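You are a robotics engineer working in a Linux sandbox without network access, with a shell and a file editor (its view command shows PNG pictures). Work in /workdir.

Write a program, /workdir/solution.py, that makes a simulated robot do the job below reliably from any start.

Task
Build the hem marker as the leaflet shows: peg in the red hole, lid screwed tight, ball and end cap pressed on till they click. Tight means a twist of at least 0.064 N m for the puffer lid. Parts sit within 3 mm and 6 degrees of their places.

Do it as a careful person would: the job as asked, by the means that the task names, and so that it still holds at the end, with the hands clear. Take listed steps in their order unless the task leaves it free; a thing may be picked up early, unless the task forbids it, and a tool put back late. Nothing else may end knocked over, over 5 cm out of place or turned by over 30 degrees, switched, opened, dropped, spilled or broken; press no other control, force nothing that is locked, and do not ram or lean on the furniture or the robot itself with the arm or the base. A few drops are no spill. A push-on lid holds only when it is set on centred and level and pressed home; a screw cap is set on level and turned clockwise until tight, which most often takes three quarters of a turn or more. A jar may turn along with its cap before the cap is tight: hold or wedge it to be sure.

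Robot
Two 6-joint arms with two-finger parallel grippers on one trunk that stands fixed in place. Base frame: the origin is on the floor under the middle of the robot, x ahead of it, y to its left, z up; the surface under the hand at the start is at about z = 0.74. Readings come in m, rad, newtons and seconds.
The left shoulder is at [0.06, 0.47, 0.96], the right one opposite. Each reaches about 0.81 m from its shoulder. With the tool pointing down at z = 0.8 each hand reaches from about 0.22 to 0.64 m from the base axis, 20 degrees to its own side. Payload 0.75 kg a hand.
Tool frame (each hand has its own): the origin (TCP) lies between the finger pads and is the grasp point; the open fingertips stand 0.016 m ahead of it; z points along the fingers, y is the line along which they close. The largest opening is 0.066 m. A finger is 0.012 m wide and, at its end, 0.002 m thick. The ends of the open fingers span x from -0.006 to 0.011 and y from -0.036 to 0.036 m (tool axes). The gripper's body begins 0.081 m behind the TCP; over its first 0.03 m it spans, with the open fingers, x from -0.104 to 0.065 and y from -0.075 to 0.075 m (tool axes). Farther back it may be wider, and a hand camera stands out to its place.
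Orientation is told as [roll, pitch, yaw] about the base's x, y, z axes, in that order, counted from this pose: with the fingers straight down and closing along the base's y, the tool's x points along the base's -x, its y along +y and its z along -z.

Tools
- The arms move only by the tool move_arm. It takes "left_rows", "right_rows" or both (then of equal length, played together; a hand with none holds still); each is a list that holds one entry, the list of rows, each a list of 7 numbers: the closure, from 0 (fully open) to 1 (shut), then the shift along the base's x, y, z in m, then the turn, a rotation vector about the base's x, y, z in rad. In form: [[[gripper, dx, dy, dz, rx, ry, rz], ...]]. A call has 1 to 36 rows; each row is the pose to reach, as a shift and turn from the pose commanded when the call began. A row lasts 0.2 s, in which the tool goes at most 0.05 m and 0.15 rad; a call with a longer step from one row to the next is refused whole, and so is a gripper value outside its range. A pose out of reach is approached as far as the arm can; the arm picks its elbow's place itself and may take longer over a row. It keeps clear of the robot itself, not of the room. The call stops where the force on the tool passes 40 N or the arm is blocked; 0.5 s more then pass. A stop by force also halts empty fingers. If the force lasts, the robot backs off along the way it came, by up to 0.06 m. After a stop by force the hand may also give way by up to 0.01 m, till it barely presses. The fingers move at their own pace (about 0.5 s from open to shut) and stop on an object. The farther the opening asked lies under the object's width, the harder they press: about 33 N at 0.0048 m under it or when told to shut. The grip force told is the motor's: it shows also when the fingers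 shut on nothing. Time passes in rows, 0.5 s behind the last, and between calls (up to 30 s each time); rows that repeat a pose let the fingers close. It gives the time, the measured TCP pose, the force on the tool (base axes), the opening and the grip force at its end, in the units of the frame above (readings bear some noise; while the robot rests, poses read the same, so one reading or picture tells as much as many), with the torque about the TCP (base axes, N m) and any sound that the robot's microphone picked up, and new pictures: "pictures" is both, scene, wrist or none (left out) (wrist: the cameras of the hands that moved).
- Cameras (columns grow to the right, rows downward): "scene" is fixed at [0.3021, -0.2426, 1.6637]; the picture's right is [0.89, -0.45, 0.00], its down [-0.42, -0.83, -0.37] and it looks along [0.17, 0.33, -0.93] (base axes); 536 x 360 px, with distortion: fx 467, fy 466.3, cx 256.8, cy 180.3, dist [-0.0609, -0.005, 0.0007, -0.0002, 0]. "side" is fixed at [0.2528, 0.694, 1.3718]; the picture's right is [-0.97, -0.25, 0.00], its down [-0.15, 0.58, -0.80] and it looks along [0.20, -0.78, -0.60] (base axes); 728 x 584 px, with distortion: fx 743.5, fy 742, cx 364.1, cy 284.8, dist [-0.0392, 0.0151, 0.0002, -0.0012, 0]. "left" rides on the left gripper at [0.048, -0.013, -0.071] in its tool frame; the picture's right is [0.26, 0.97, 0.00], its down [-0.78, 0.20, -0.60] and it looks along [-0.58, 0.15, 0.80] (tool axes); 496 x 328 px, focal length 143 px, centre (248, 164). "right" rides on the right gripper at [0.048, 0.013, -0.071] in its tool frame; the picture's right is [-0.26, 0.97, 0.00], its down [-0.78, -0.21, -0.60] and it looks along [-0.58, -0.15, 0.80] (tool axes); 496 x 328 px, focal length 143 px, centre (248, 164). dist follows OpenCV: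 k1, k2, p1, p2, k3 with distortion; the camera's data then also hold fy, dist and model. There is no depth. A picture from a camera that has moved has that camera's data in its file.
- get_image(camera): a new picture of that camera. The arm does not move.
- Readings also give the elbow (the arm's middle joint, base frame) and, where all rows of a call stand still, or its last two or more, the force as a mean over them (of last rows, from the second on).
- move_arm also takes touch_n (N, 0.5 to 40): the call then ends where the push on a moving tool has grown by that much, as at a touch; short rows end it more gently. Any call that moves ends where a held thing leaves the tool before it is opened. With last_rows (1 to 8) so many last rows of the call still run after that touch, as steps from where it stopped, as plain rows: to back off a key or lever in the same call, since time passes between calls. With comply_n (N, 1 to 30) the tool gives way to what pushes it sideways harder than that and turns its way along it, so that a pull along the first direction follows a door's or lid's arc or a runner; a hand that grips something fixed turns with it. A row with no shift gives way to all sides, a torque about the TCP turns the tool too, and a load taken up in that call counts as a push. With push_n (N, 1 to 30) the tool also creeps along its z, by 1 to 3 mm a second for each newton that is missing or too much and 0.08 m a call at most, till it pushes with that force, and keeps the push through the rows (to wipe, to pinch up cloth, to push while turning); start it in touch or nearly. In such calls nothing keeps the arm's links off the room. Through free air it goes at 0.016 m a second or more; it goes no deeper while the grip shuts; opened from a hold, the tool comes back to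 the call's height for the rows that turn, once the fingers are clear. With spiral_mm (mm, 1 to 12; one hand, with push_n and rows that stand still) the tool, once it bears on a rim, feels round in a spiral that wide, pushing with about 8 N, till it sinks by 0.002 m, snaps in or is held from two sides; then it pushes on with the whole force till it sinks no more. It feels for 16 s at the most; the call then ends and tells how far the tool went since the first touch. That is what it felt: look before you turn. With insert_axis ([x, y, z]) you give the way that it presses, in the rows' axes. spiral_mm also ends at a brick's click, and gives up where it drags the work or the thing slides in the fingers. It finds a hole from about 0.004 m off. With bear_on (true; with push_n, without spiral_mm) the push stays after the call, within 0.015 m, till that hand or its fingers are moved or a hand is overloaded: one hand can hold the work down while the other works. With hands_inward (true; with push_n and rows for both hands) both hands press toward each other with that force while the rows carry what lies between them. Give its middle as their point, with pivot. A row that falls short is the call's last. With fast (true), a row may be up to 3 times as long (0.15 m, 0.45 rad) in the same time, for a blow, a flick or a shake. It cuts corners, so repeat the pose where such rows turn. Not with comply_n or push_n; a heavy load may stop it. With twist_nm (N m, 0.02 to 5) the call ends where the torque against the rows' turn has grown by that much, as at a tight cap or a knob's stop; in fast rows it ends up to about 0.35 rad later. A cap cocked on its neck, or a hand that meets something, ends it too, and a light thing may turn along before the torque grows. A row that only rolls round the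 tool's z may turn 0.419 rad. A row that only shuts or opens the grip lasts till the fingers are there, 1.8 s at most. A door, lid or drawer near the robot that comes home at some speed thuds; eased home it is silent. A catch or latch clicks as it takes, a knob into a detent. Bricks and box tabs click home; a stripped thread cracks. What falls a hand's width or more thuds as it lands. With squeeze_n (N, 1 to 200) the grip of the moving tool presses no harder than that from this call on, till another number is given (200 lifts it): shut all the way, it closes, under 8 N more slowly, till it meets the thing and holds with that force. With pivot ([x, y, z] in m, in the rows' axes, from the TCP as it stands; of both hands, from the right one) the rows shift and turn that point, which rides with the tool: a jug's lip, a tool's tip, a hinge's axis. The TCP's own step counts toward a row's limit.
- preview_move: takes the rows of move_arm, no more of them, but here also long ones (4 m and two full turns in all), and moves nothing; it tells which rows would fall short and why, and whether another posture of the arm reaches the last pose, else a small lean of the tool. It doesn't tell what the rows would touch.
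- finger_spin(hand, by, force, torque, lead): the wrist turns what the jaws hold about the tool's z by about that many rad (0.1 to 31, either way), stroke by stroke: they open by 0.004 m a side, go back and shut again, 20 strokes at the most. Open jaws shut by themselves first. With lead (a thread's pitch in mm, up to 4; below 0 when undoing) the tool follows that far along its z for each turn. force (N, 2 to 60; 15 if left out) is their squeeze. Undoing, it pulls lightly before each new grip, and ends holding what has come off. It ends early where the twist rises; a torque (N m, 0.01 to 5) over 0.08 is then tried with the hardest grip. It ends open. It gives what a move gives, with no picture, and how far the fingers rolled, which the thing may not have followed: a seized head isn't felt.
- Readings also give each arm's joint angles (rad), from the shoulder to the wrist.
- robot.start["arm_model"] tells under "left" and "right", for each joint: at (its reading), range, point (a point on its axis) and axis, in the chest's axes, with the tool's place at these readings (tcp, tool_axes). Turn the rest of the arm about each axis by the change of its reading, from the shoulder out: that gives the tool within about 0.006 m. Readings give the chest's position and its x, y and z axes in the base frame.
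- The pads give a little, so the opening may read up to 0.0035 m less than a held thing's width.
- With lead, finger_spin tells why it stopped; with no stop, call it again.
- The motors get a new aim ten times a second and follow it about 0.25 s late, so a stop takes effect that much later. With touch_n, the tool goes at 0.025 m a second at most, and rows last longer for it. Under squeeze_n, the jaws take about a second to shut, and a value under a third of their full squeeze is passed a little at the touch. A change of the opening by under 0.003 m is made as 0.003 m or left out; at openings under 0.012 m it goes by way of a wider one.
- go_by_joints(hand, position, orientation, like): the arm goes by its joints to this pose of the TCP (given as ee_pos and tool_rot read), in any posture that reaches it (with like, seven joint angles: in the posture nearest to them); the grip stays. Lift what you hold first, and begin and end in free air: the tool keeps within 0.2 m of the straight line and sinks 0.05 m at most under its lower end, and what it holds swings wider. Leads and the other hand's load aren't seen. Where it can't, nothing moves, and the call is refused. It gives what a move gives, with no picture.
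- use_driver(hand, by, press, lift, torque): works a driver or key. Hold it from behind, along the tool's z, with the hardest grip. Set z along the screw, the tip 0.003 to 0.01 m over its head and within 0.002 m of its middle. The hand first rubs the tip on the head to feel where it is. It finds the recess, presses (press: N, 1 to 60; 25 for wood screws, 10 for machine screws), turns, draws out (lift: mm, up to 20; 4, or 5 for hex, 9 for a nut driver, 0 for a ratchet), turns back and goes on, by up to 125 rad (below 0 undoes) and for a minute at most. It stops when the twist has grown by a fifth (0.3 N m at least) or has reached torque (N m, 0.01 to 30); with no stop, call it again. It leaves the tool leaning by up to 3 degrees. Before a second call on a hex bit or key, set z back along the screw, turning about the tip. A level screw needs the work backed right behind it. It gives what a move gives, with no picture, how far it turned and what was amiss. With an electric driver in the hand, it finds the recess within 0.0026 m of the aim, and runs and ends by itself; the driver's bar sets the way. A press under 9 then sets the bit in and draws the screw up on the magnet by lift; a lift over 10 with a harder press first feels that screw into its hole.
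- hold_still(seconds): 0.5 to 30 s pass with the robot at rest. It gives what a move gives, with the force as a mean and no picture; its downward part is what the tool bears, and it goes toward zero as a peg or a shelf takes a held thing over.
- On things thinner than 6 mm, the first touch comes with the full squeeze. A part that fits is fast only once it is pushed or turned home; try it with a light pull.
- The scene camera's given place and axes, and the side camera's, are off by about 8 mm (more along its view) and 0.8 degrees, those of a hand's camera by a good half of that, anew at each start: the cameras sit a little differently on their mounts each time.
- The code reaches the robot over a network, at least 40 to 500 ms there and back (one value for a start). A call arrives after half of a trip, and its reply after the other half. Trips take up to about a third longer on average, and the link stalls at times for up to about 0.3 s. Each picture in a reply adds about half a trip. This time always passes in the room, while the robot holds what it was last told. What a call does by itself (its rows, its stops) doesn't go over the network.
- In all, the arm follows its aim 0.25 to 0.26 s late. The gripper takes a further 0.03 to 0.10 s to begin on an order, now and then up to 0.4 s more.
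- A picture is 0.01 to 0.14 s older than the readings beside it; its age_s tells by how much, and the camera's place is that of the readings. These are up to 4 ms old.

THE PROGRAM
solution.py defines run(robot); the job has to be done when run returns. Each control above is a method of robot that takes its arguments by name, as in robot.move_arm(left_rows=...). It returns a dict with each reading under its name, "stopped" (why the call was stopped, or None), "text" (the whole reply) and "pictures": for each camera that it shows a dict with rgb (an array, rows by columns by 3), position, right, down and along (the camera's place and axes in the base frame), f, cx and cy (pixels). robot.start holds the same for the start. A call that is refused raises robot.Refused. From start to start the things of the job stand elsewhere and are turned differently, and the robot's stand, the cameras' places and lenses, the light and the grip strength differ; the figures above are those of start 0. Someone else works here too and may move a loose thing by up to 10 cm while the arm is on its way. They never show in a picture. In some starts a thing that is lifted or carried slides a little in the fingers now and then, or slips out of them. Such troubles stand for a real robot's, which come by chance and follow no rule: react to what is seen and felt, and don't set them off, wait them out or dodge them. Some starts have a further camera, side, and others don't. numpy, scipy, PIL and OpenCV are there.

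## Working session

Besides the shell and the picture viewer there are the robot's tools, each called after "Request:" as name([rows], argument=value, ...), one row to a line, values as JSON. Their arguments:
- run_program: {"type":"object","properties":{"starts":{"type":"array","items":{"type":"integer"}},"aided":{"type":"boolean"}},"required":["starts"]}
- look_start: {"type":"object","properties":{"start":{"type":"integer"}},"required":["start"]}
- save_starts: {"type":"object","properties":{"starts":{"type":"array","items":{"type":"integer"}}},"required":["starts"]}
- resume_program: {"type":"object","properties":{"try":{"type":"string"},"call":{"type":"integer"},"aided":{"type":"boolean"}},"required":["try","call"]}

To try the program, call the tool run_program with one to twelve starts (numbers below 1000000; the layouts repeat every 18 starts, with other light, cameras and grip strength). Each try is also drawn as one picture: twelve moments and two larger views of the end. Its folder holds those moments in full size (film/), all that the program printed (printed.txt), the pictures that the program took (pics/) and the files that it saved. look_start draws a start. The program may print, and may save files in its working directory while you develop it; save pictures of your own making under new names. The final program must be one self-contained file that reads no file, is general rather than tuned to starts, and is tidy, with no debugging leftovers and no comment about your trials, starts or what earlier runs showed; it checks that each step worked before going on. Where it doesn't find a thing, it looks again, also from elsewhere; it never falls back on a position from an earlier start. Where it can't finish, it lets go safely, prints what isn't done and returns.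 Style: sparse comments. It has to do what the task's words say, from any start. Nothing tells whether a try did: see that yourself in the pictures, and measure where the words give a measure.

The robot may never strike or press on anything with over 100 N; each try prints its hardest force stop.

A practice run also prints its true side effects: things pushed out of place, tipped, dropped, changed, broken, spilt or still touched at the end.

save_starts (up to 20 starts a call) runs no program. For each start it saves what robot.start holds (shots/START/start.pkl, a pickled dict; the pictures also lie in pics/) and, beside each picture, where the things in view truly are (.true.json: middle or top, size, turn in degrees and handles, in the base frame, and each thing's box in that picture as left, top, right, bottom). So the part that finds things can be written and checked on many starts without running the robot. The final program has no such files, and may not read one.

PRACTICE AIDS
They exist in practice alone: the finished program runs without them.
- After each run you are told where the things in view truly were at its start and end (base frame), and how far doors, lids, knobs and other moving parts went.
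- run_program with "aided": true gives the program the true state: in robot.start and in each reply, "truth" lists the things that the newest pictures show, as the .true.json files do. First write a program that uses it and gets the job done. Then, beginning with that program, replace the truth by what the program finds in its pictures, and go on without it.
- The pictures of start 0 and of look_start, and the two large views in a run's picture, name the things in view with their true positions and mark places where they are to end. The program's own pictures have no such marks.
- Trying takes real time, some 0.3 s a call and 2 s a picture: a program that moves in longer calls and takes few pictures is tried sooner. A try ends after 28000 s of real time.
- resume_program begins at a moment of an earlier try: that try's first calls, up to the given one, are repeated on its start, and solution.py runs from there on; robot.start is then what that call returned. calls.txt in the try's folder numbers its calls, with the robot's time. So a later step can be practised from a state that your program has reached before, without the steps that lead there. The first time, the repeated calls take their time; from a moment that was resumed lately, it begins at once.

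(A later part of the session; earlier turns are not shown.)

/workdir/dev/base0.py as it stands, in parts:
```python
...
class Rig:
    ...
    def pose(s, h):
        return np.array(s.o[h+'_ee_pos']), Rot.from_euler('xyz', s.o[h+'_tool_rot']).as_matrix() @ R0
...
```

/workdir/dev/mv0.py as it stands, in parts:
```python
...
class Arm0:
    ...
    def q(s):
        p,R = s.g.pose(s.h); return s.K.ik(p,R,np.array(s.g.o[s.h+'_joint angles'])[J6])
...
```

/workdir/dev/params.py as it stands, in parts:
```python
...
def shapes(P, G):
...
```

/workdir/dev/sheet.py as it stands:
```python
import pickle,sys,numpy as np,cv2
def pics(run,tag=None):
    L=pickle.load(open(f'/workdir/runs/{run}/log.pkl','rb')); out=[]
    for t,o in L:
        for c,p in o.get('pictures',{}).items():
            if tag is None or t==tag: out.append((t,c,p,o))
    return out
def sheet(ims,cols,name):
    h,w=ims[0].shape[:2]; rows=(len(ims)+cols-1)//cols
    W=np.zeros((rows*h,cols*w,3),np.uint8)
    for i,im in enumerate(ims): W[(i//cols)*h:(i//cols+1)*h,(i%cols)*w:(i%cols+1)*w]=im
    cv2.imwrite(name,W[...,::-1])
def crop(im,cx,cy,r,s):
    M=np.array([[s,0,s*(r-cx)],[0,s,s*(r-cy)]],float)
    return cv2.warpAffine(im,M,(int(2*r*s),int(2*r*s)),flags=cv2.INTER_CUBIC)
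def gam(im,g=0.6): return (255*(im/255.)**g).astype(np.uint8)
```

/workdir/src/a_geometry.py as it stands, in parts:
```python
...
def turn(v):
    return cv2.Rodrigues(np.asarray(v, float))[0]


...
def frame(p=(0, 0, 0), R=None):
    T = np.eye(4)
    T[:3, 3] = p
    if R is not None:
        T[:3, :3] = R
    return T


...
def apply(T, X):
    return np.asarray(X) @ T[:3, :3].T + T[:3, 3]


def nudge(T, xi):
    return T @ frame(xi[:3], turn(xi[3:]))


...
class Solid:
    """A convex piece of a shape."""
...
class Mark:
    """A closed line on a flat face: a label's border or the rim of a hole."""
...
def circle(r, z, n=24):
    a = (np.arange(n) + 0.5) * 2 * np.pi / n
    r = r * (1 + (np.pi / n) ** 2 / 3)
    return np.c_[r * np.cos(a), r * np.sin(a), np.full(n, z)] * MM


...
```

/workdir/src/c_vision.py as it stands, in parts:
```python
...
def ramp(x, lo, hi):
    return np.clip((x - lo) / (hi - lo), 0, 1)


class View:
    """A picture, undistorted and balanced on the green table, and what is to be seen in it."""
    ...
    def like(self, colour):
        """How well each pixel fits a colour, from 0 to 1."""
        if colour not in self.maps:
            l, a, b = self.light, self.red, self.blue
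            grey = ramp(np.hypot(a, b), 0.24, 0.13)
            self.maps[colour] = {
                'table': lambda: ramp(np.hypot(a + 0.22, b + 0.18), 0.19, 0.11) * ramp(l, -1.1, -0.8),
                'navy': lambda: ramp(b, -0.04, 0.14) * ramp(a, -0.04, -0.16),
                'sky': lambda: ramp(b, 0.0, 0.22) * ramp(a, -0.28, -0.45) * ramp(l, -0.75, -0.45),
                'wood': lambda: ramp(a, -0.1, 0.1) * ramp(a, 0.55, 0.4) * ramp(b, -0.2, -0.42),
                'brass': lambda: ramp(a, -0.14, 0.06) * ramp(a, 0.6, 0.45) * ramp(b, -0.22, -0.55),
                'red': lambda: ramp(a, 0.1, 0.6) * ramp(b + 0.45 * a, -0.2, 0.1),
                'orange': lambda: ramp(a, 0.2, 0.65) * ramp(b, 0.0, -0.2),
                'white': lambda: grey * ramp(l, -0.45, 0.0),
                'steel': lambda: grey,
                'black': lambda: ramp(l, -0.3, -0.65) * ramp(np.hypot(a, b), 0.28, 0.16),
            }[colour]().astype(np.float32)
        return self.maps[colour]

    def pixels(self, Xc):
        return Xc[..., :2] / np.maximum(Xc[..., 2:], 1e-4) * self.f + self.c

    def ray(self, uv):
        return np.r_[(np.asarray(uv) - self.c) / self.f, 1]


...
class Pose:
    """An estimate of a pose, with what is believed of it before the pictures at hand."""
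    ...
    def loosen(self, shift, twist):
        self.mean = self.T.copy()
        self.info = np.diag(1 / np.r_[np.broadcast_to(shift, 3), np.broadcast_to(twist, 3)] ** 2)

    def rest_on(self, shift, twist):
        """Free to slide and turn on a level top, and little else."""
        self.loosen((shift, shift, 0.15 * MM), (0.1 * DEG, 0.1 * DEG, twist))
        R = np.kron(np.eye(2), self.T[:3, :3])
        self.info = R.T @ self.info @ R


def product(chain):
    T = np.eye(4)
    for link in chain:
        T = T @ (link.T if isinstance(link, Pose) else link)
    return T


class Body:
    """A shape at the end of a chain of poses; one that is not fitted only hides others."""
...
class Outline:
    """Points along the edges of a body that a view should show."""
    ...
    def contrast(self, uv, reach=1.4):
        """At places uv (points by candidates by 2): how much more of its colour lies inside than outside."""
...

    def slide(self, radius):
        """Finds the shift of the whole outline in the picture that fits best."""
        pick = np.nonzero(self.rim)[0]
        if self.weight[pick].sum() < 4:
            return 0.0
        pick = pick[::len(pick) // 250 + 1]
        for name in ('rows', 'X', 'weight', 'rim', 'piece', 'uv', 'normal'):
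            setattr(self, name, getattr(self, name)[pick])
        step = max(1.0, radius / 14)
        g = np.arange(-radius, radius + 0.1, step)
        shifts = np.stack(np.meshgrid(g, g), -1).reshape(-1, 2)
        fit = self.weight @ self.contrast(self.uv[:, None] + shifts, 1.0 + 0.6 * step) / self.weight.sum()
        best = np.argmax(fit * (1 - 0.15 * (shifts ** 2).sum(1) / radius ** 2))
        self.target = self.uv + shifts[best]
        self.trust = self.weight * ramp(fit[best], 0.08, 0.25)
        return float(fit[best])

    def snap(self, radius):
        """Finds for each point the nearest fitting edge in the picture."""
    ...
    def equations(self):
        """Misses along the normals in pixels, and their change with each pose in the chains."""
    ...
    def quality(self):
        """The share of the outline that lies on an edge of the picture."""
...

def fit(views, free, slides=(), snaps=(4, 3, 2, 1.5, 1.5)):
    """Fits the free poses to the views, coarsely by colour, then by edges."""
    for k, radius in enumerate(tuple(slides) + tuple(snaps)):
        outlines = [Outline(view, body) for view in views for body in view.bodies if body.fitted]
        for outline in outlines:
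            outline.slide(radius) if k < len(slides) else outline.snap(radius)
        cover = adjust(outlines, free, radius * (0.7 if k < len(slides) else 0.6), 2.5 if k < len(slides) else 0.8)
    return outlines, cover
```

```bash
cd /workdir; cat > dev/lib.py <<'EOF'
import sys,glob,pickle,json,os
sys.path.insert(0,'/workdir/dev')
from sheet import *
def load(*mods):
    G={}
    for f in sorted(glob.glob('/workdir/src/*.py')):
        if not mods or os.path.basename(f)[0] in mods: exec(compile(open(f).read(),f,'exec'),G)
    return G
np.set_printoptions(suppress=True, precision=2, linewidth=180)
def draw(G,view,box=None,s=3,g=0.6,targets=False,bodies=None):
    x0,y0,x1,y1=box or (0,0,*view.size)
    M=np.array([[s,0,-s*x0+(s-1)/2],[0,s,-s*y0+(s-1)/2]],float)
    im=gam(np.clip(cv2.warpAffine(view.rgb,M,(int((x1-x0)*s),int((y1-y0)*s)),flags=cv2.INTER_CUBIC),0,255),g).copy()
    for b in bodies or view.bodies:
        o=G['Outline'](view,b,spacing=2.0)
        for uv,r in zip(o.uv,o.rim):
            u,v=np.round(M@np.r_[uv,1]).astype(int)
            cv2.rectangle(im,(u,v),(u+(s>2),v+(s>2)),((255,0,255) if r else (255,255,0)) if b.fitted else (0,255,255),-1)
    return im
def ba(G,views,free,P,names,make,radius,sig=2.0,P0=None,noise=0.6):
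    """make(P)->dict of shapes; body.name keys into it. one linearisation."""
    S=make(P)
    for v in views:
        for b in v.bodies: b.shape=S[b.name]
    outs=[G['Outline'](v,b) for v in views for b in v.bodies if b.fitted]
    for o in outs: o.snap(radius)
    D=[]
    for n in names:
        S2=make({**P,n:P[n]+0.01}); D.append({k:[(p2.points-p1.points)/0.01 for p1,p2 in zip(S[k],S2[k])] for k in S})
    act={k:[j for j,d in enumerate(D) if any(np.abs(x).max()>0 for x in d[k])] for k in S}
    slot={p:6*k for k,p in enumerate(free)}; n0=6*len(free); N=n0+len(names)
    H=np.zeros((N,N)); b=np.zeros(N); tot=[]
    for p,k in slot.items():
        H[k:k+6,k:k+6]+=p.info; b[k:k+6]-=p.info@G['gap'](p.mean,p.T)
    for j,n in enumerate(names):
        s=sig[n] if isinstance(sig,dict) else sig
        H[n0+j,n0+j]+=1/s**2; b[n0+j]-=(P[n]-(P0 or P)[n])/s**2
    for o in outs:
        if not o.trust.any(): continue
        last=G['Pose'](np.eye(4),1,1); ch=o.body.chain; o.body.chain=ch+[last]
        miss,sl=o.equations(); o.body.chain=ch
        w=o.trust/(1+(miss/(0.6*radius))**2)**2/noise**2/(1+o.trust.sum()/200)
        tot.append(np.abs(miss[o.trust>0.3]))
        cols=[];J=[]
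        for p,s in sl.items():
            if p in slot: cols+=range(slot[p],slot[p]+6); J.append(s)
        g=sl[last][:,:3]; e=o.rows[:,12:14].astype(int); t=o.rows[:,14:15]
        for j in act[o.body.name]:
            dX=np.zeros((len(g),3))
            for k,d in enumerate(D[j][o.body.name]):
                i=o.piece==k; dX[i]=d[e[i,0]]*(1-t[i])+d[e[i,1]]*t[i]
            cols.append(n0+j); J.append((g*dX).sum(1)[:,None])
        J=np.hstack(J); H[np.ix_(cols,cols)]+=J.T@(J*w[:,None]); b[cols]-=J.T@(w*miss)
    Hi=np.linalg.inv(H); x=Hi@b
    for p,k in slot.items(): p.T=G['nudge'](p.T,x[k:k+6])
    for j,n in enumerate(names): P[n]+=x[n0+j]
    tot=np.concatenate(tot)
    return np.median(tot),dict(zip(names,np.sqrt(np.diag(Hi)[n0:])))
EOF
cat > dev/fitfinger.py <<'EOF'
from lib import *
G=load('a','c'); globals().update(G)
P=dict(k=0.11,zt=17.,ax=8.3,bx=-0.8,tt=2.,cx=2.3,cz=0.4,dx=-18.2,dz=-51.5,nx=-22.5,nz=-50.,ix=10.7,iz=-40.,ox=18.9,oz=-34.6,oy=24.,far=27.,my=22.,mz=-30.,
  kx=16.,kz=-47.,kr=9.,cx0=-19.2,cx1=19.1,cy=8.,h1=-12.,h2=0.,h3=12.,hz=-58.6,hr=1.2)
def finger(P,sg):
    p=type('p',(),P); y=lambda z:(17-z)*p.k; m=np.array([1,sg,1])*MM
    def sol(pts,**k): return Solid(np.array(pts)*m,'black',creases=False,**k)
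    face=lambda *pts:[(x,y(z),z) for x,z in pts]
    xm=lambda x0,z0,x1,z1:x0+(x1-x0)*(p.mz-z0)/(z1-z0)
    a=np.arange(16)*np.pi/8
    return [sol(face((p.bx,p.zt),(p.cx,p.cz),(p.dx,p.dz),(p.nx,p.nz))+[(p.bx,p.tt,p.zt),(p.dx,p.far,p.dz),(p.nx,p.far,p.nz),(xm(p.cx,p.cz,p.dx,p.dz),p.my,p.mz),(xm(p.bx,p.zt,p.nx,p.nz),p.my,p.mz)]),
      sol(face((p.ax,p.zt),(p.bx,p.zt),(p.ix,p.iz),(p.ox,p.oz))+[(p.ax,p.tt,p.zt),(p.bx,p.tt,p.zt),(p.ox,p.oy,p.oz),(p.ix,p.oy,p.iz)]),
      sol([(p.kx+p.kr*np.cos(t),yy if yy else y(p.kz+p.kr*np.sin(t)),p.kz+p.kr*np.sin(t)) for t in a for yy in (0,p.far)]),
      sol([(x,yy,z) for x in (p.cx0,p.cx1) for yy in (p.cy,p.far) for z in (p.dz,-82)])]+\
      [Mark((circle(p.hr,0,8)[:,[0,2,1]]/MM+[x,p.cy,p.hz])*m,[0,-sg,0]) for x in (p.h1,p.h2,p.h3)]
make=lambda P:{'f1':finger(P,1),'f-1':finger(P,-1)}
def mount(h):
    s=1 if h=='left' else -1
    R=np.array([[0.256*s,-0.7757,-0.577],[0.9667,0.2054*s,0.1527*s],[0,-0.5968,0.8024]]); u,_,vt=np.linalg.svd(R)
    return frame([0.048,-0.0127*s,-0.0707],u@vt)
if __name__=='__main__':
    S=make(P); views=[]; free=[]
    def addv(p,h,w,X):
        v=View(p); v.camera=[X]; v.bodies=[Body(f'f{s}',S[f'f{s}'],[frame([0,s*w/2,0])],grow=0) for s in(1,-1)]; views.append(v); return v
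    for run in('006_start5','006_start6'):
        for h in('left','right'):
            X=Pose(mount(h),2.7*MM,0.27*DEG); free.append(X); vs=[addv(p,h,o[h+'_width'],X) for t,c,p,o in pics(run,'finger') if c==h and o[h+'_width']>0.004]
            fit(vs[:3],[X],slides=(16,8),snaps=(6,4,3)); print(run,h,gap(X.mean,X.T)/([MM]*3+[DEG]*3))
    for i in range(0,18,2):
        d=pickle.load(open(f'/workdir/shots/{i}/start.pkl','rb'))
        for h in('left','right'):
            X=Pose(mount(h),2.7*MM,0.27*DEG); free.append(X); fit([addv(d['pictures'][h],h,d[h+'_width'],X)],[X],slides=(16,8),snaps=(6,4,3))
    P0=dict(P); sig={n:3. for n in P}; sig['k']=0.03; sig['tt']=0.2
    for r in (6,5,4,4,3,3,2,2,1.5,1.5): m,sd=ba(G,views,free,P,list(P),make,r,sig,P0); print(r,round(m,3),end='; ')
    print({k:round(float(v),3 if k=='k' else 1) for k,v in P.items()}); pickle.dump(P,open('/workdir/dev/finger.pkl','wb'))
    g=np.array([gap(X.mean,X.T)/([MM]*3+[DEG]*3) for X in free]); print(g.mean(0),g.std(0))
    S=make(P)
    sheet([draw(G,views[k],s=1.8) for k in (0,3,7,21)],2,'/workdir/v/a.png')
EOF
cd dev; time python3 fitfinger.py
```

```text
006_start5 left [ 1.31  0.01 -0.36 -0.66  0.07 -0.28]
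006_start5 right [ 2.13  0.82 -1.68  0.13 -0.46 -0.05]
006_start6 left [-2.03 -2.46 -3.34  0.05 -0.08 -0.16]
006_start6 right [-0.41 -0.56  1.41 -0.95 -0.23  0.09]
6 1.243; 5 0.938; 4 0.785; 4 0.743; 3 0.632; 3 0.607; 2 0.511; 2 0.494; 1.5 0.435; 1.5 0.418; {'k': 0.101, 'zt': 16.1, 'ax': 8.1, 'bx': -2.0, 'tt': 2.6, 'cx': 4.3, 'cz': -0.9, 'dx': -16.7, 'dz': -51.6, 'nx': -24.6, 'nz': -49.7, 'ix': 10.1, 'iz': -41.3, 'ox': 18.1, 'oz': -34.2, 'oy': 24.7, 'far': 27.1, 'my': 18.8, 'mz': -29.0, 'kx': 16.3, 'kz': -46.8, 'kr': 8.7, 'cx0': -19.9, 'cx1': 18.0, 'cy': 7.9, 'h1': -13.1, 'h2': -0.9, 'h3': 11.2, 'hz': -58.2, 'hr': 1.0}
[-0.09 -0.62  0.59  0.   -0.05 -0.11] [3.41 1.96 2.9  0.46 0.36 0.4 ]
real	0m16.422s
user	0m16.125s
sys	0m0.855s
```

View /workdir/v/a.png

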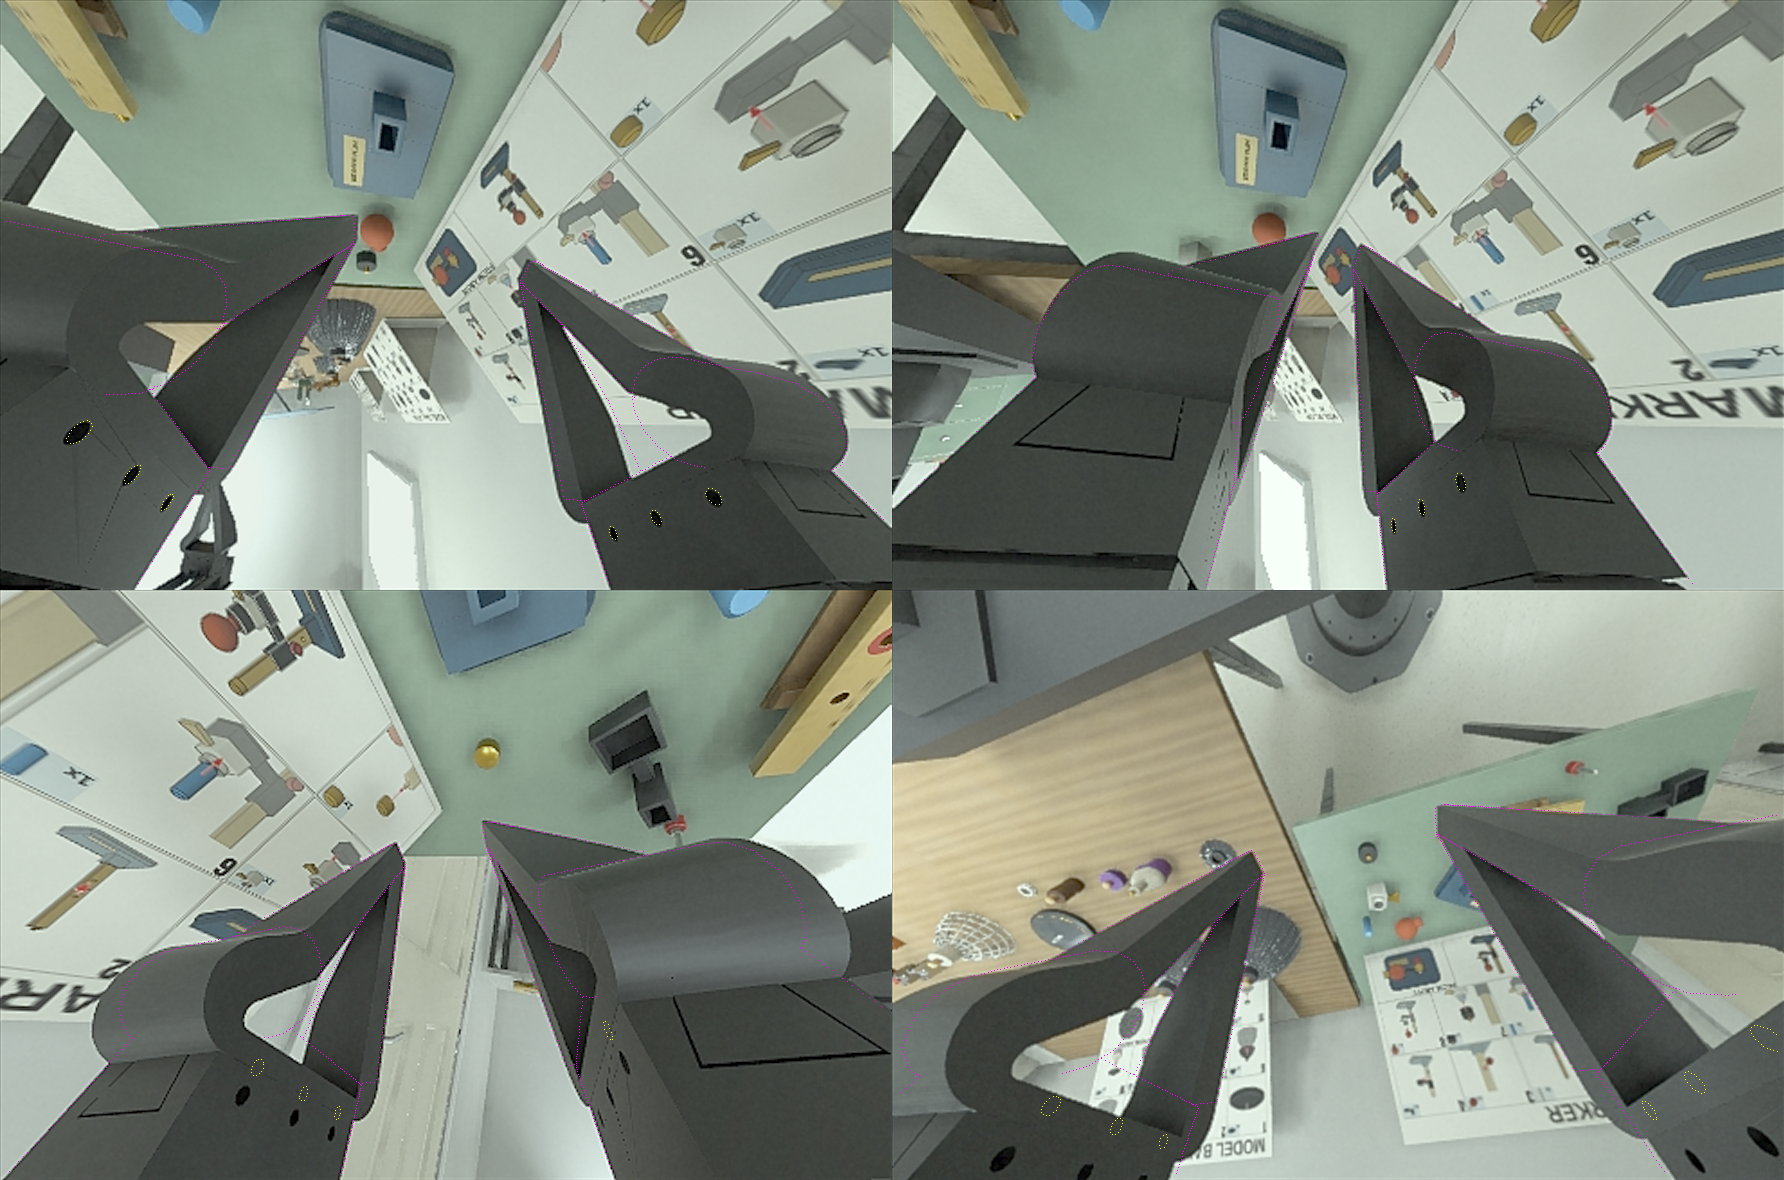

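```bash
cd /workdir; python3 - <<'EOF'
s=open('src/c_vision.py').read()
s=s.replace('''        pick = np.nonzero(self.rim)[0]
        if self.weight[pick].sum() < 4:
            return 0.0
        pick = pick[::len(pick) // 250 + 1]
        for name in ('rows', 'X', 'weight', 'rim', 'piece', 'uv', 'normal'):
            setattr(self, name, getattr(self, name)[pick])
        step''','''        if not self.thin_out():
            return 0.0
        step''')
s=s.replace('''    def slide(self, radius):''','''    def thin_out(self, most=200):
        pick = np.nonzero(self.rim)[0]
        pick = pick[::len(pick) // most + 1]
        for name in ('rows', 'X', 'weight', 'rim', 'piece', 'uv', 'normal', 'target', 'trust'):
            setattr(self, name, getattr(self, name)[pick])
        return self.weight.sum() >= 4

    def slide(self, radius):''')
s=s.replace('''def fit(views, free''','''def hunt(views, pose, spread, count=2500):
    """Searches widely round a pose for where the outlines fit the colours best; returns that fit."""
    spread, rng, best = np.array(spread, float), np.random.default_rng(0), 0.0
    for reach in (2.2, 1.6, 1.3):
        tries = rng.uniform(-1, 1, (count, 6)) * spread
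        tries[0] = 0
        total, weight, centre = 0, 1e-9, pose.T
        for view in views:
            for body in view.bodies:
                if not (body.fitted and any(link is pose for link in body.chain + view.camera)):
                    continue
                outline = Outline(view, body)
                if outline.thin_out():
                    slope = []
                    for xi in np.eye(6) * 1e-4:
                        pose.T = nudge(centre, xi)
                        slope.append(view.project(body.chain, outline.X) - outline.uv)
                    pose.T = centre
                    uv = outline.uv[:, None] + np.tensordot(tries * 1e4, slope, 1).transpose(1, 0, 2)
                    total, weight = total + outline.weight @ outline.contrast(uv, reach), weight + outline.weight.sum()
        pose.T, best = nudge(centre, tries[np.argmax(total)]), float(np.max(total) / weight)
        spread, count = spread * 0.3, 500
    return best


def fit(views, free''')
s=s.replace('''    def ray(self, uv):''','''    def project(self, chain, X):
        return self.pixels(apply(inv(product(self.camera)) @ product(chain), X))

    def ray(self, uv):''')
open('src/c_vision.py','w').write(s)
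s=open('dev/fitfinger.py').read()
s=s.replace("fit(vs[:3],[X],slides=(16,8),snaps=(6,4,3))","hunt(vs[:3],X,[.009]*3+[0]*3); fit(vs[:3],[X],snaps=(4,3))")
s=s.replace("fit([addv(d['pictures'][h],h,d[h+'_width'],X)],[X],slides=(16,8),snaps=(6,4,3))","vs=[addv(d['pictures'][h],h,d[h+'_width'],X)]; hunt(vs,X,[.009]*3+[0]*3); fit(vs,[X],snaps=(4,3))")
s=s.replace("    S=make(P); views","    P=pickle.load(open('/workdir/dev/finger.pkl','rb')); S=make(P); views")
s=s.replace("(6,5,4,4,3,3,2,2,1.5,1.5)","(4,4,3,3,2,2,1.5,1.5,1.5)").replace("s=1.8","s=1.5")
open('dev/fitfinger.py','w').write(s)
EOF
cd dev; python3 fitfinger.py >/dev/null; time python3 fitfinger.py
```

```text
006_start5 left [ 1.23  2.1  -2.37 -0.22  0.29 -0.04]
006_start5 right [ 2.    1.03 -1.19  0.07 -0.38 -0.12]
006_start6 left [-2.49 -0.92 -6.45  0.12 -0.14 -0.43]
006_start6 right [-0.28 -1.02  7.01 -0.18 -0.19  0.24]
4 0.442; 4 0.389; 3 0.359; 3 0.348; 2 0.305; 2 0.292; 1.5 0.259; 1.5 0.246; 1.5 0.236; {'k': 0.1, 'zt': 16.5, 'ax': 8.0, 'bx': -1.9, 'tt': 2.3, 'cx': 6.8, 'cz': 6.3, 'dx': -20.7, 'dz': -53.4, 'nx': -26.4, 'nz': -52.0, 'ix': 10.3, 'iz': -43.2, 'ox': 18.6, 'oz': -35.8, 'oy': 24.8, 'far': 27.2, 'my': 23.0, 'mz': -34.3, 'kx': 17.4, 'kz': -48.9, 'kr': 8.9, 'cx0': -19.4, 'cx1': 18.5, 'cy': 7.9, 'h1': -12.7, 'h2': -0.5, 'h3': 11.4, 'hz': -60.1, 'hr': 1.0}
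[-0.16 -0.84  1.27 -0.06  0.07 -0.06] [3.42 1.75 5.93 0.26 0.22 0.26]
real	0m35.267s
user	0m31.597s
sys	0m0.886s
```

View /workdir/v/a.png

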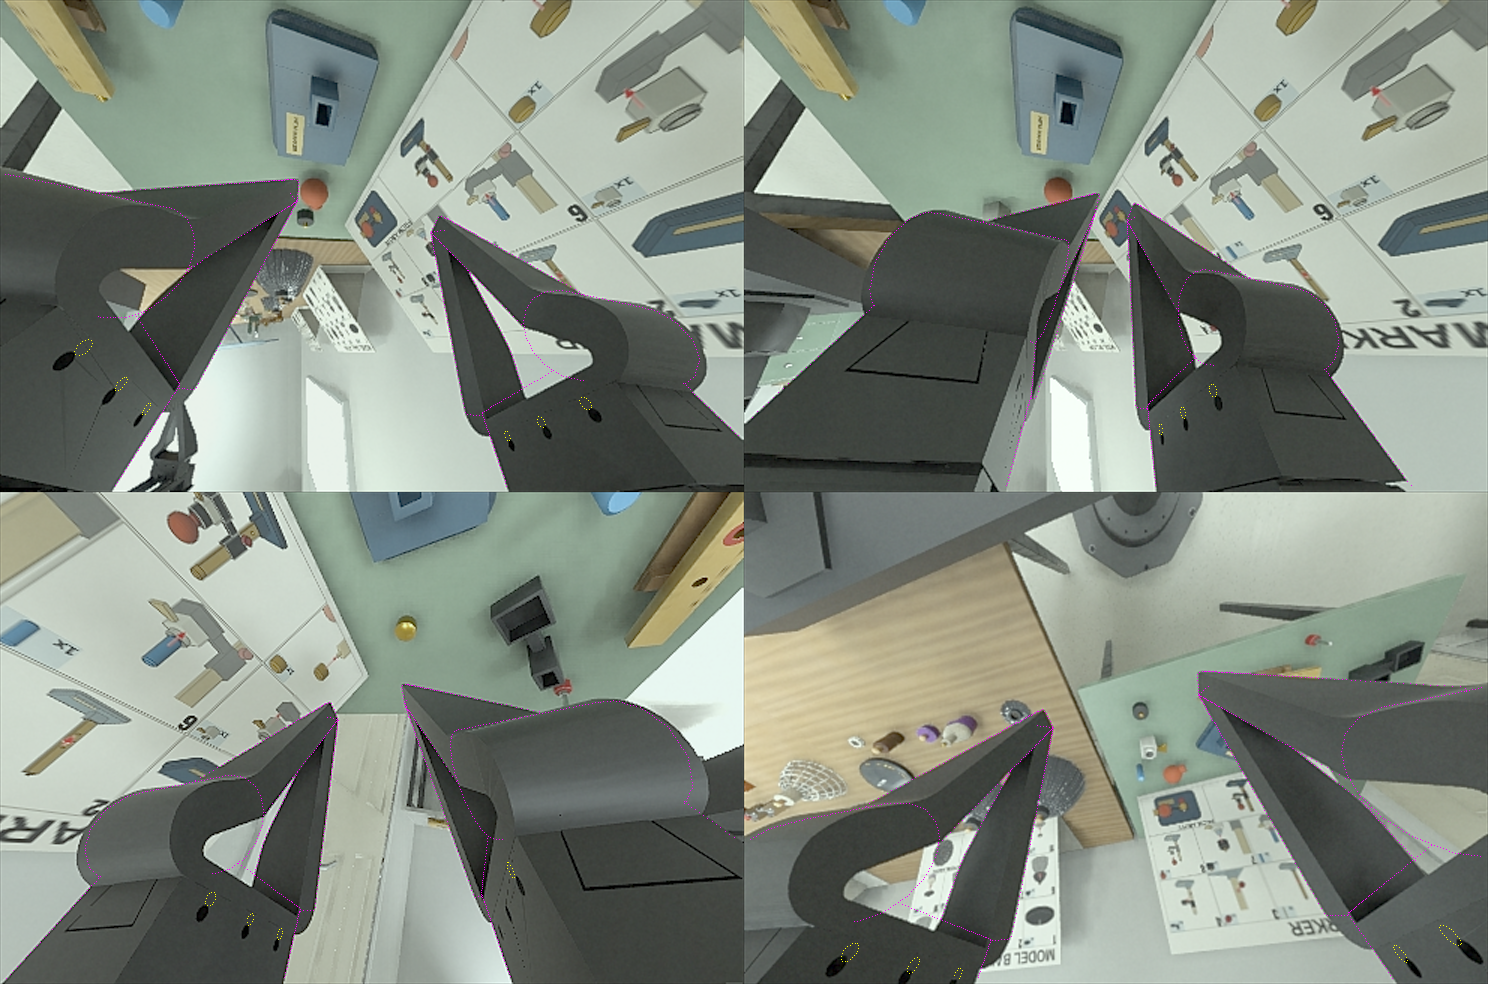

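```bash
cd /workdir; python3 - <<'EOF'
s=open('src/c_vision.py').read()
s=s.replace("""                'steel': lambda: grey,
""","""                'steel': lambda: grey,
                'void': lambda: ramp(cv2.medianBlur((l * 60 + 160).clip(0, 255).astype(np.uint8), 21) / 60 - 160 / 60 - l, 0.08, 0.4),
""")
open('src/c_vision.py','w').write(s)
s=open('dev/fitfinger.py').read()
s=s.replace("""(p.dz,-82)])]+\\
      [Mark((circle(p.hr,0,8)[:,[0,2,1]]/MM+[x,p.cy,p.hz])*m,[0,-sg,0]) for x in (p.h1,p.h2,p.h3)]""","""(p.dz,-82)])]
def holes(P,sg):
    p=type('p',(),P); m=np.array([1,sg,1])*MM
    return [Mark((circle(p.hr,0,12)[:,[0,2,1]]/MM+[x,p.cy-0.05,p.hz])*m,[0,-sg,0],'void') for x in (p.h1,p.h2,p.h3)]""")
s=s.replace("'f-1':finger(P,-1)}","'f-1':finger(P,-1),'h1':holes(P,1),'h-1':holes(P,-1)}")
s=s.replace("for s in(1,-1)]; views","for s in(1,-1)]+[Body(f'h{s}',S[f'h{s}'],[frame([0,s*w/2,0])]) for s in(1,-1)]; views")
s=s.replace("hunt(vs[:3],X,[.009]*3+[0]*3); fit(vs[:3],[X],snaps=(4,3))","cal(vs[:3],X)").replace("hunt(vs,X,[.009]*3+[0]*3); fit(vs,[X],snaps=(4,3))","cal(vs,X)")
s=s.replace("if __name__","""def cal(vs,X):
    hunt(vs,X,[.009]*3+[0]*3)
    for v in vs: v.bodies[0].fitted=v.bodies[1].fitted=False
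    a=hunt(vs,X,[.003,.003,.005]+[0]*3,6000)
    for v in vs: v.bodies[0].fitted=v.bodies[1].fitted=True
    o,c=fit(vs,[X],snaps=(3,3,2,2)); print('%.2f'%a,np.array([x.quality() for x in o[:4]]),end=' ')
if __name__""")
s=s.replace("    P=pickle.load(open('/workdir/dev/finger.pkl','rb')); S=make(P); views","    P=pickle.load(open('/workdir/dev/finger.pkl','rb')) if len(sys.argv)>1 else {**P,'zt':16.5,'bx':-1.9,'ax':8.,'k':0.1,'nx':-24.6,'hr':1.0}; S=make(P); views")
s=s.replace("range(0,18,2)","range(0,18)").replace("sig['tt']=0.2","sig['tt']=0.2; sig['zt']=0.3")
open('dev/fitfinger.py','w').write(s)
EOF
cd dev; python3 fitfinger.py >/dev/null;python3 fitfinger.py 1 >/dev/null; time python3 fitfinger.py 1
```

```text
0.93 [0.69 0.6  1.   0.98] 006_start5 left [ 1.38  2.28 -3.22 -0.46  0.17 -0.11]
0.81 [0.62 0.66 1.   1.  ] 006_start5 right [ 1.07  0.98 -1.9  -0.27  0.08 -0.42]
0.79 [0.73 0.59 1.   0.97] 006_start6 left [-2.47 -0.54 -7.52  0.01 -0.24 -0.63]
0.92 [0.64 0.69 1.   0.88] 006_start6 right [-0.4  -0.66  6.03 -0.28 -0.14  0.16]
0.92 [0.69 0.71 1.   1.  ] 0.94 [0.69 0.66 1.   0.91] 0.96 [0.65 0.64 1.   1.  ] 0.93 [0.69 0.66 0.98 1.  ] 0.43 [0.65 0.28 1.   0.  ] 0.94 [0.63 0.69 0.98 0.9 ] 0.85 [0.66 0.6  0.92 1.  ] 0.86 [0.64 0.71 0.98 1.  ] 0.98 [0.75 0.76 0.5  1.  ] 0.00 [0.71 0.69 0.   0.  ] 0.96 [0.69 0.65 1.   0.98] 0.79 [0.62 0.63 0.98 1.  ] 0.70 [0.7  0.57 1.   1.  ] 0.97 [0.67 0.66 1.   0.66] 0.96 [0.68 0.69 0.98 1.  ] 0.82 [0.66 0.59 1.   0.99] 0.88 [0.66 0.57 0.96 0.99] 0.00 [0.69 0.66 0.   0.  ] 0.97 [0.66 0.61 1.   0.97] 0.95 [0.63 0.66 1.   0.97] 0.95 [0.68 0.57 1.   0.98] 0.00 [0.61 0.63 0.   0.  ] 0.00 [0.63 0.58 0.   0.  ] 0.00 [0.68 0.65 0.   0.  ] 1.00 [0.63 0.68 1.   1.  ] 0.84 [0.65 0.62 1.   0.95] 0.12 [0.31 0.19 0.06 0.28] 0.75 [0.64 0.64 1.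   1.  ] 0.92 [0.67 0.54 1.   1.  ] 0.97 [0.58 0.65 1.   1.  ] 0.96 [0.66 0.75 0.82 1.  ] 0.96 [0.52 0.67 1.   1.  ] 0.00 [0.69 0.61 0.   0.  ] 0.98 [0.57 0.71 1.   1.  ] 0.97 [0.7  0.69 1.   1.  ] 0.82 [0.6  0.65 1.   1.  ] 4 0.262; 4 0.284; 3 0.271; 3 0.266; 2 0.241; 2 0.231; 1.5 0.214; 1.5 0.208; 1.5 0.205; {'k': 0.1, 'zt': 16.2, 'ax': 8.0, 'bx': -1.9, 'tt': 2.4, 'cx': 7.8, 'cz': 16.0, 'dx': -20.6, 'dz': -55.6, 'nx': -26.8, 'nz': -53.9, 'ix': 10.5, 'iz': -43.7, 'ox': 18.7, 'oz': -36.8, 'oy': 25.6, 'far': 27.0, 'my': 23.4, 'mz': -34.7, 'kx': 17.0, 'kz': -50.1, 'kr': 9.6, 'cx0': -19.2, 'cx1': 18.9, 'cy': 8.0, 'h1': -12.2, 'h2': 0.0, 'h3': 12.1, 'hz': -62.2, 'hr': 1.1}
[ 0.05 -0.57  0.95 -0.13  0.03 -0.01] [2.97 2.29 5.31 0.21 0.25 0.27]
real	1m1.513s
user	0m59.208s
sys	0m1.387s
```

View /workdir/v/a.png

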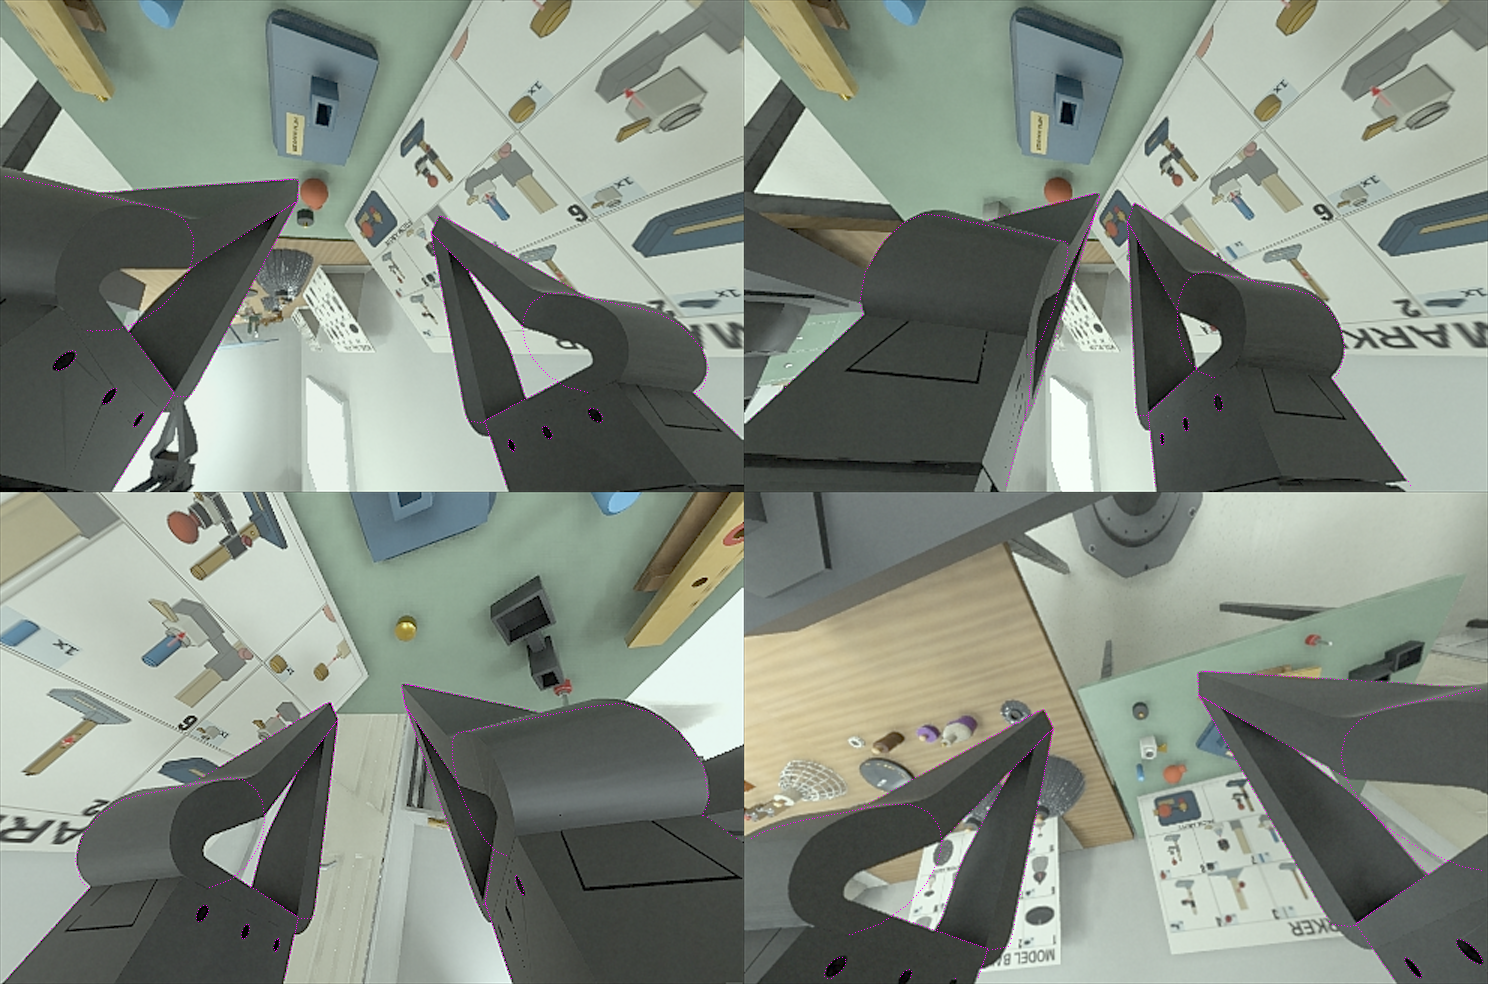

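```bash
cd /workdir; cat > dev/fitparts.py <<'EOF'
from lib import *
import fitfinger as FF, params
from scipy.spatial.transform import Rotation as Rot
G=FF.G; globals().update({k:v for k,v in G.items() if k[0]!='_'})
PF=pickle.load(open('/workdir/dev/finger.pkl','rb')); SF=FF.make(PF)
P=dict(params.P)
if os.path.exists('/workdir/dev/parts.pkl'): P.update(pickle.load(open('/workdir/dev/parts.pkl','rb')))
make=lambda P:{**params.shapes(P,G),**SF}
NM={'foot':'marker foot','rule':'marker rule','peg':'height peg','slider':'marker slider','puffer':'chalk puffer','cartridge':'chalk cartridge','lid':'puffer lid','ball':'puffer ball','cap':'end cap'}
MID={'foot':(0,0,20),'rule':(0,0,99),'peg':(0,0,21.5),'slider':(31.5,0,21),'puffer':(10.5,0,22),'cartridge':(0,0,22),'lid':(0,0,14.5),'ball':(0,0,25),'cap':(0,0,8)}
def truepose(n,t):
    R=turn([0,0,t['yaw']*DEG])
    if n=='rule': R=R@turn([-np.pi/2,0,0])
    if n=='ball': R=R@turn([np.pi/2,0,0]) if BALL>0 else R@turn([-np.pi/2,0,0])
    T=frame(np.array(t['centre'])-R@np.array(MID[n])*MM,R)
    if n not in('rule','ball'): T[2,3]=0.74
    return T
BALL=1
R0=np.diag([-1.,1,-1])
def tool(o,h): return frame(o[h+'_ee_pos'],Rot.from_euler('xyz',o[h+'_tool_rot']).as_matrix()@R0)
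def fingers(w,ch,fitted=False,hol=False):
    return [Body(f'{k}{s}',SF[f'{k}{s}'],ch+[frame([0,s*w/2,0])],fitted,grow=0 if fitted else 1.0*MM) for k in('fh' if hol else 'f') for s in(1,-1)]
def calib(items,h):
    X=Pose(FF.mount(h),5*MM,0.3*DEG); vs=[]
    for p,w in items:
        v=View(p); v.camera=[X]; v.bodies=fingers(w,[],True,True); vs.append(v)
    hunt(vs,X,[.01,.01,.015]+[0]*3,5000); FF.cal(vs,X); print(h,gap(X.mean,X.T)/([MM]*3+[DEG]*3)); return X
def setup(run,S):
    PP=pics(run); st=run.split('start')[1]
    T={}
    for t,c,p,o in PP:
        for x in o['truth']: T.setdefault(x['name'],x)
    poses={n:Pose(truepose(n,T[m]),1,1) for n,m in NM.items()}
    for n,p in poses.items():
        p.rest_on(0.5*MM,0.5*DEG)
        if n=='ball': p.loosen(0.6*MM,4*DEG)
    Xs={h:calib([(p,o[h+'_width']) for t,c,p,o in PP if c==h][1:16:5],h) for h in('left','right')}
    views=[]
    for t,c,p,o in PP:
        v=View(p); v.o=o; v.name=c; v.tag=t
        v.bodies=[Body(n,S[n],[poses[n]]) for n in NM]
        if c in Xs:
            v.H=Pose(tool(o,c),8*MM,4*DEG); v.camera=[v.H,Xs[c].T]; v.bodies+=fingers(o[c+'_width'],[v.H])
            for b in v.bodies[9:]: b.chain=b.chain
        else: v.H=Pose(v.told,10*MM,0.6*DEG); v.camera=[v.H]
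        outs,_=fit([v],[v.H],slides=(24,12,6,3)); v.q={x.body.name:(x.quality(),x.weight.sum()) for x in outs}
        v.Q=sum(a*b for a,b in v.q.values())/sum(b for a,b in v.q.values())
        views.append(v)
    return views,poses
if __name__=='__main__':
    S=make(P); allv=[]; free=[]
    for run in sys.argv[1:]:
        views,poses=setup(run,S); print(np.array([v.Q for v in views]))
        allv+=views; free+=list(poses.values())
    pickle.dump([(v.name,v.tag,v.o,v.H.mean,v.H.T,v.Q) for v in allv],open('/workdir/dev/hands.pkl','wb'))
    sheet([draw(G,allv[k],s=1.2,box=(0,0,496,240)) for k in range(2,47,4)],3,'/workdir/v/a.png')
EOF
cd dev; time python3 fitparts.py 005_start5
```

```text
0.95 [0.71 0.71 1.   0.98] left [ 1.39  2.37 -3.36 -0.55  0.18 -0.13]
0.80 [0.73 0.69 0.98 1.  ] right [ 1.15  1.1  -2.06 -0.32  0.05 -0.37]
[0.78 0.5  0.77 0.54 0.76 0.7  0.63 0.65 0.87 0.69 0.74 0.78 0.66 0.62 0.63 0.62 0.51 0.82 0.8  0.71 0.56 0.61 0.46 0.41 0.55 0.54 0.44 0.83 0.69 0.77 0.82 0.82 0.73 0.69 0.72
 0.42 0.69 0.72 0.83 0.77 0.57 0.47 0.73 0.8  0.78 0.54 0.45]
real	0m44.507s
user	0m35.342s
sys	0m1.123s
```

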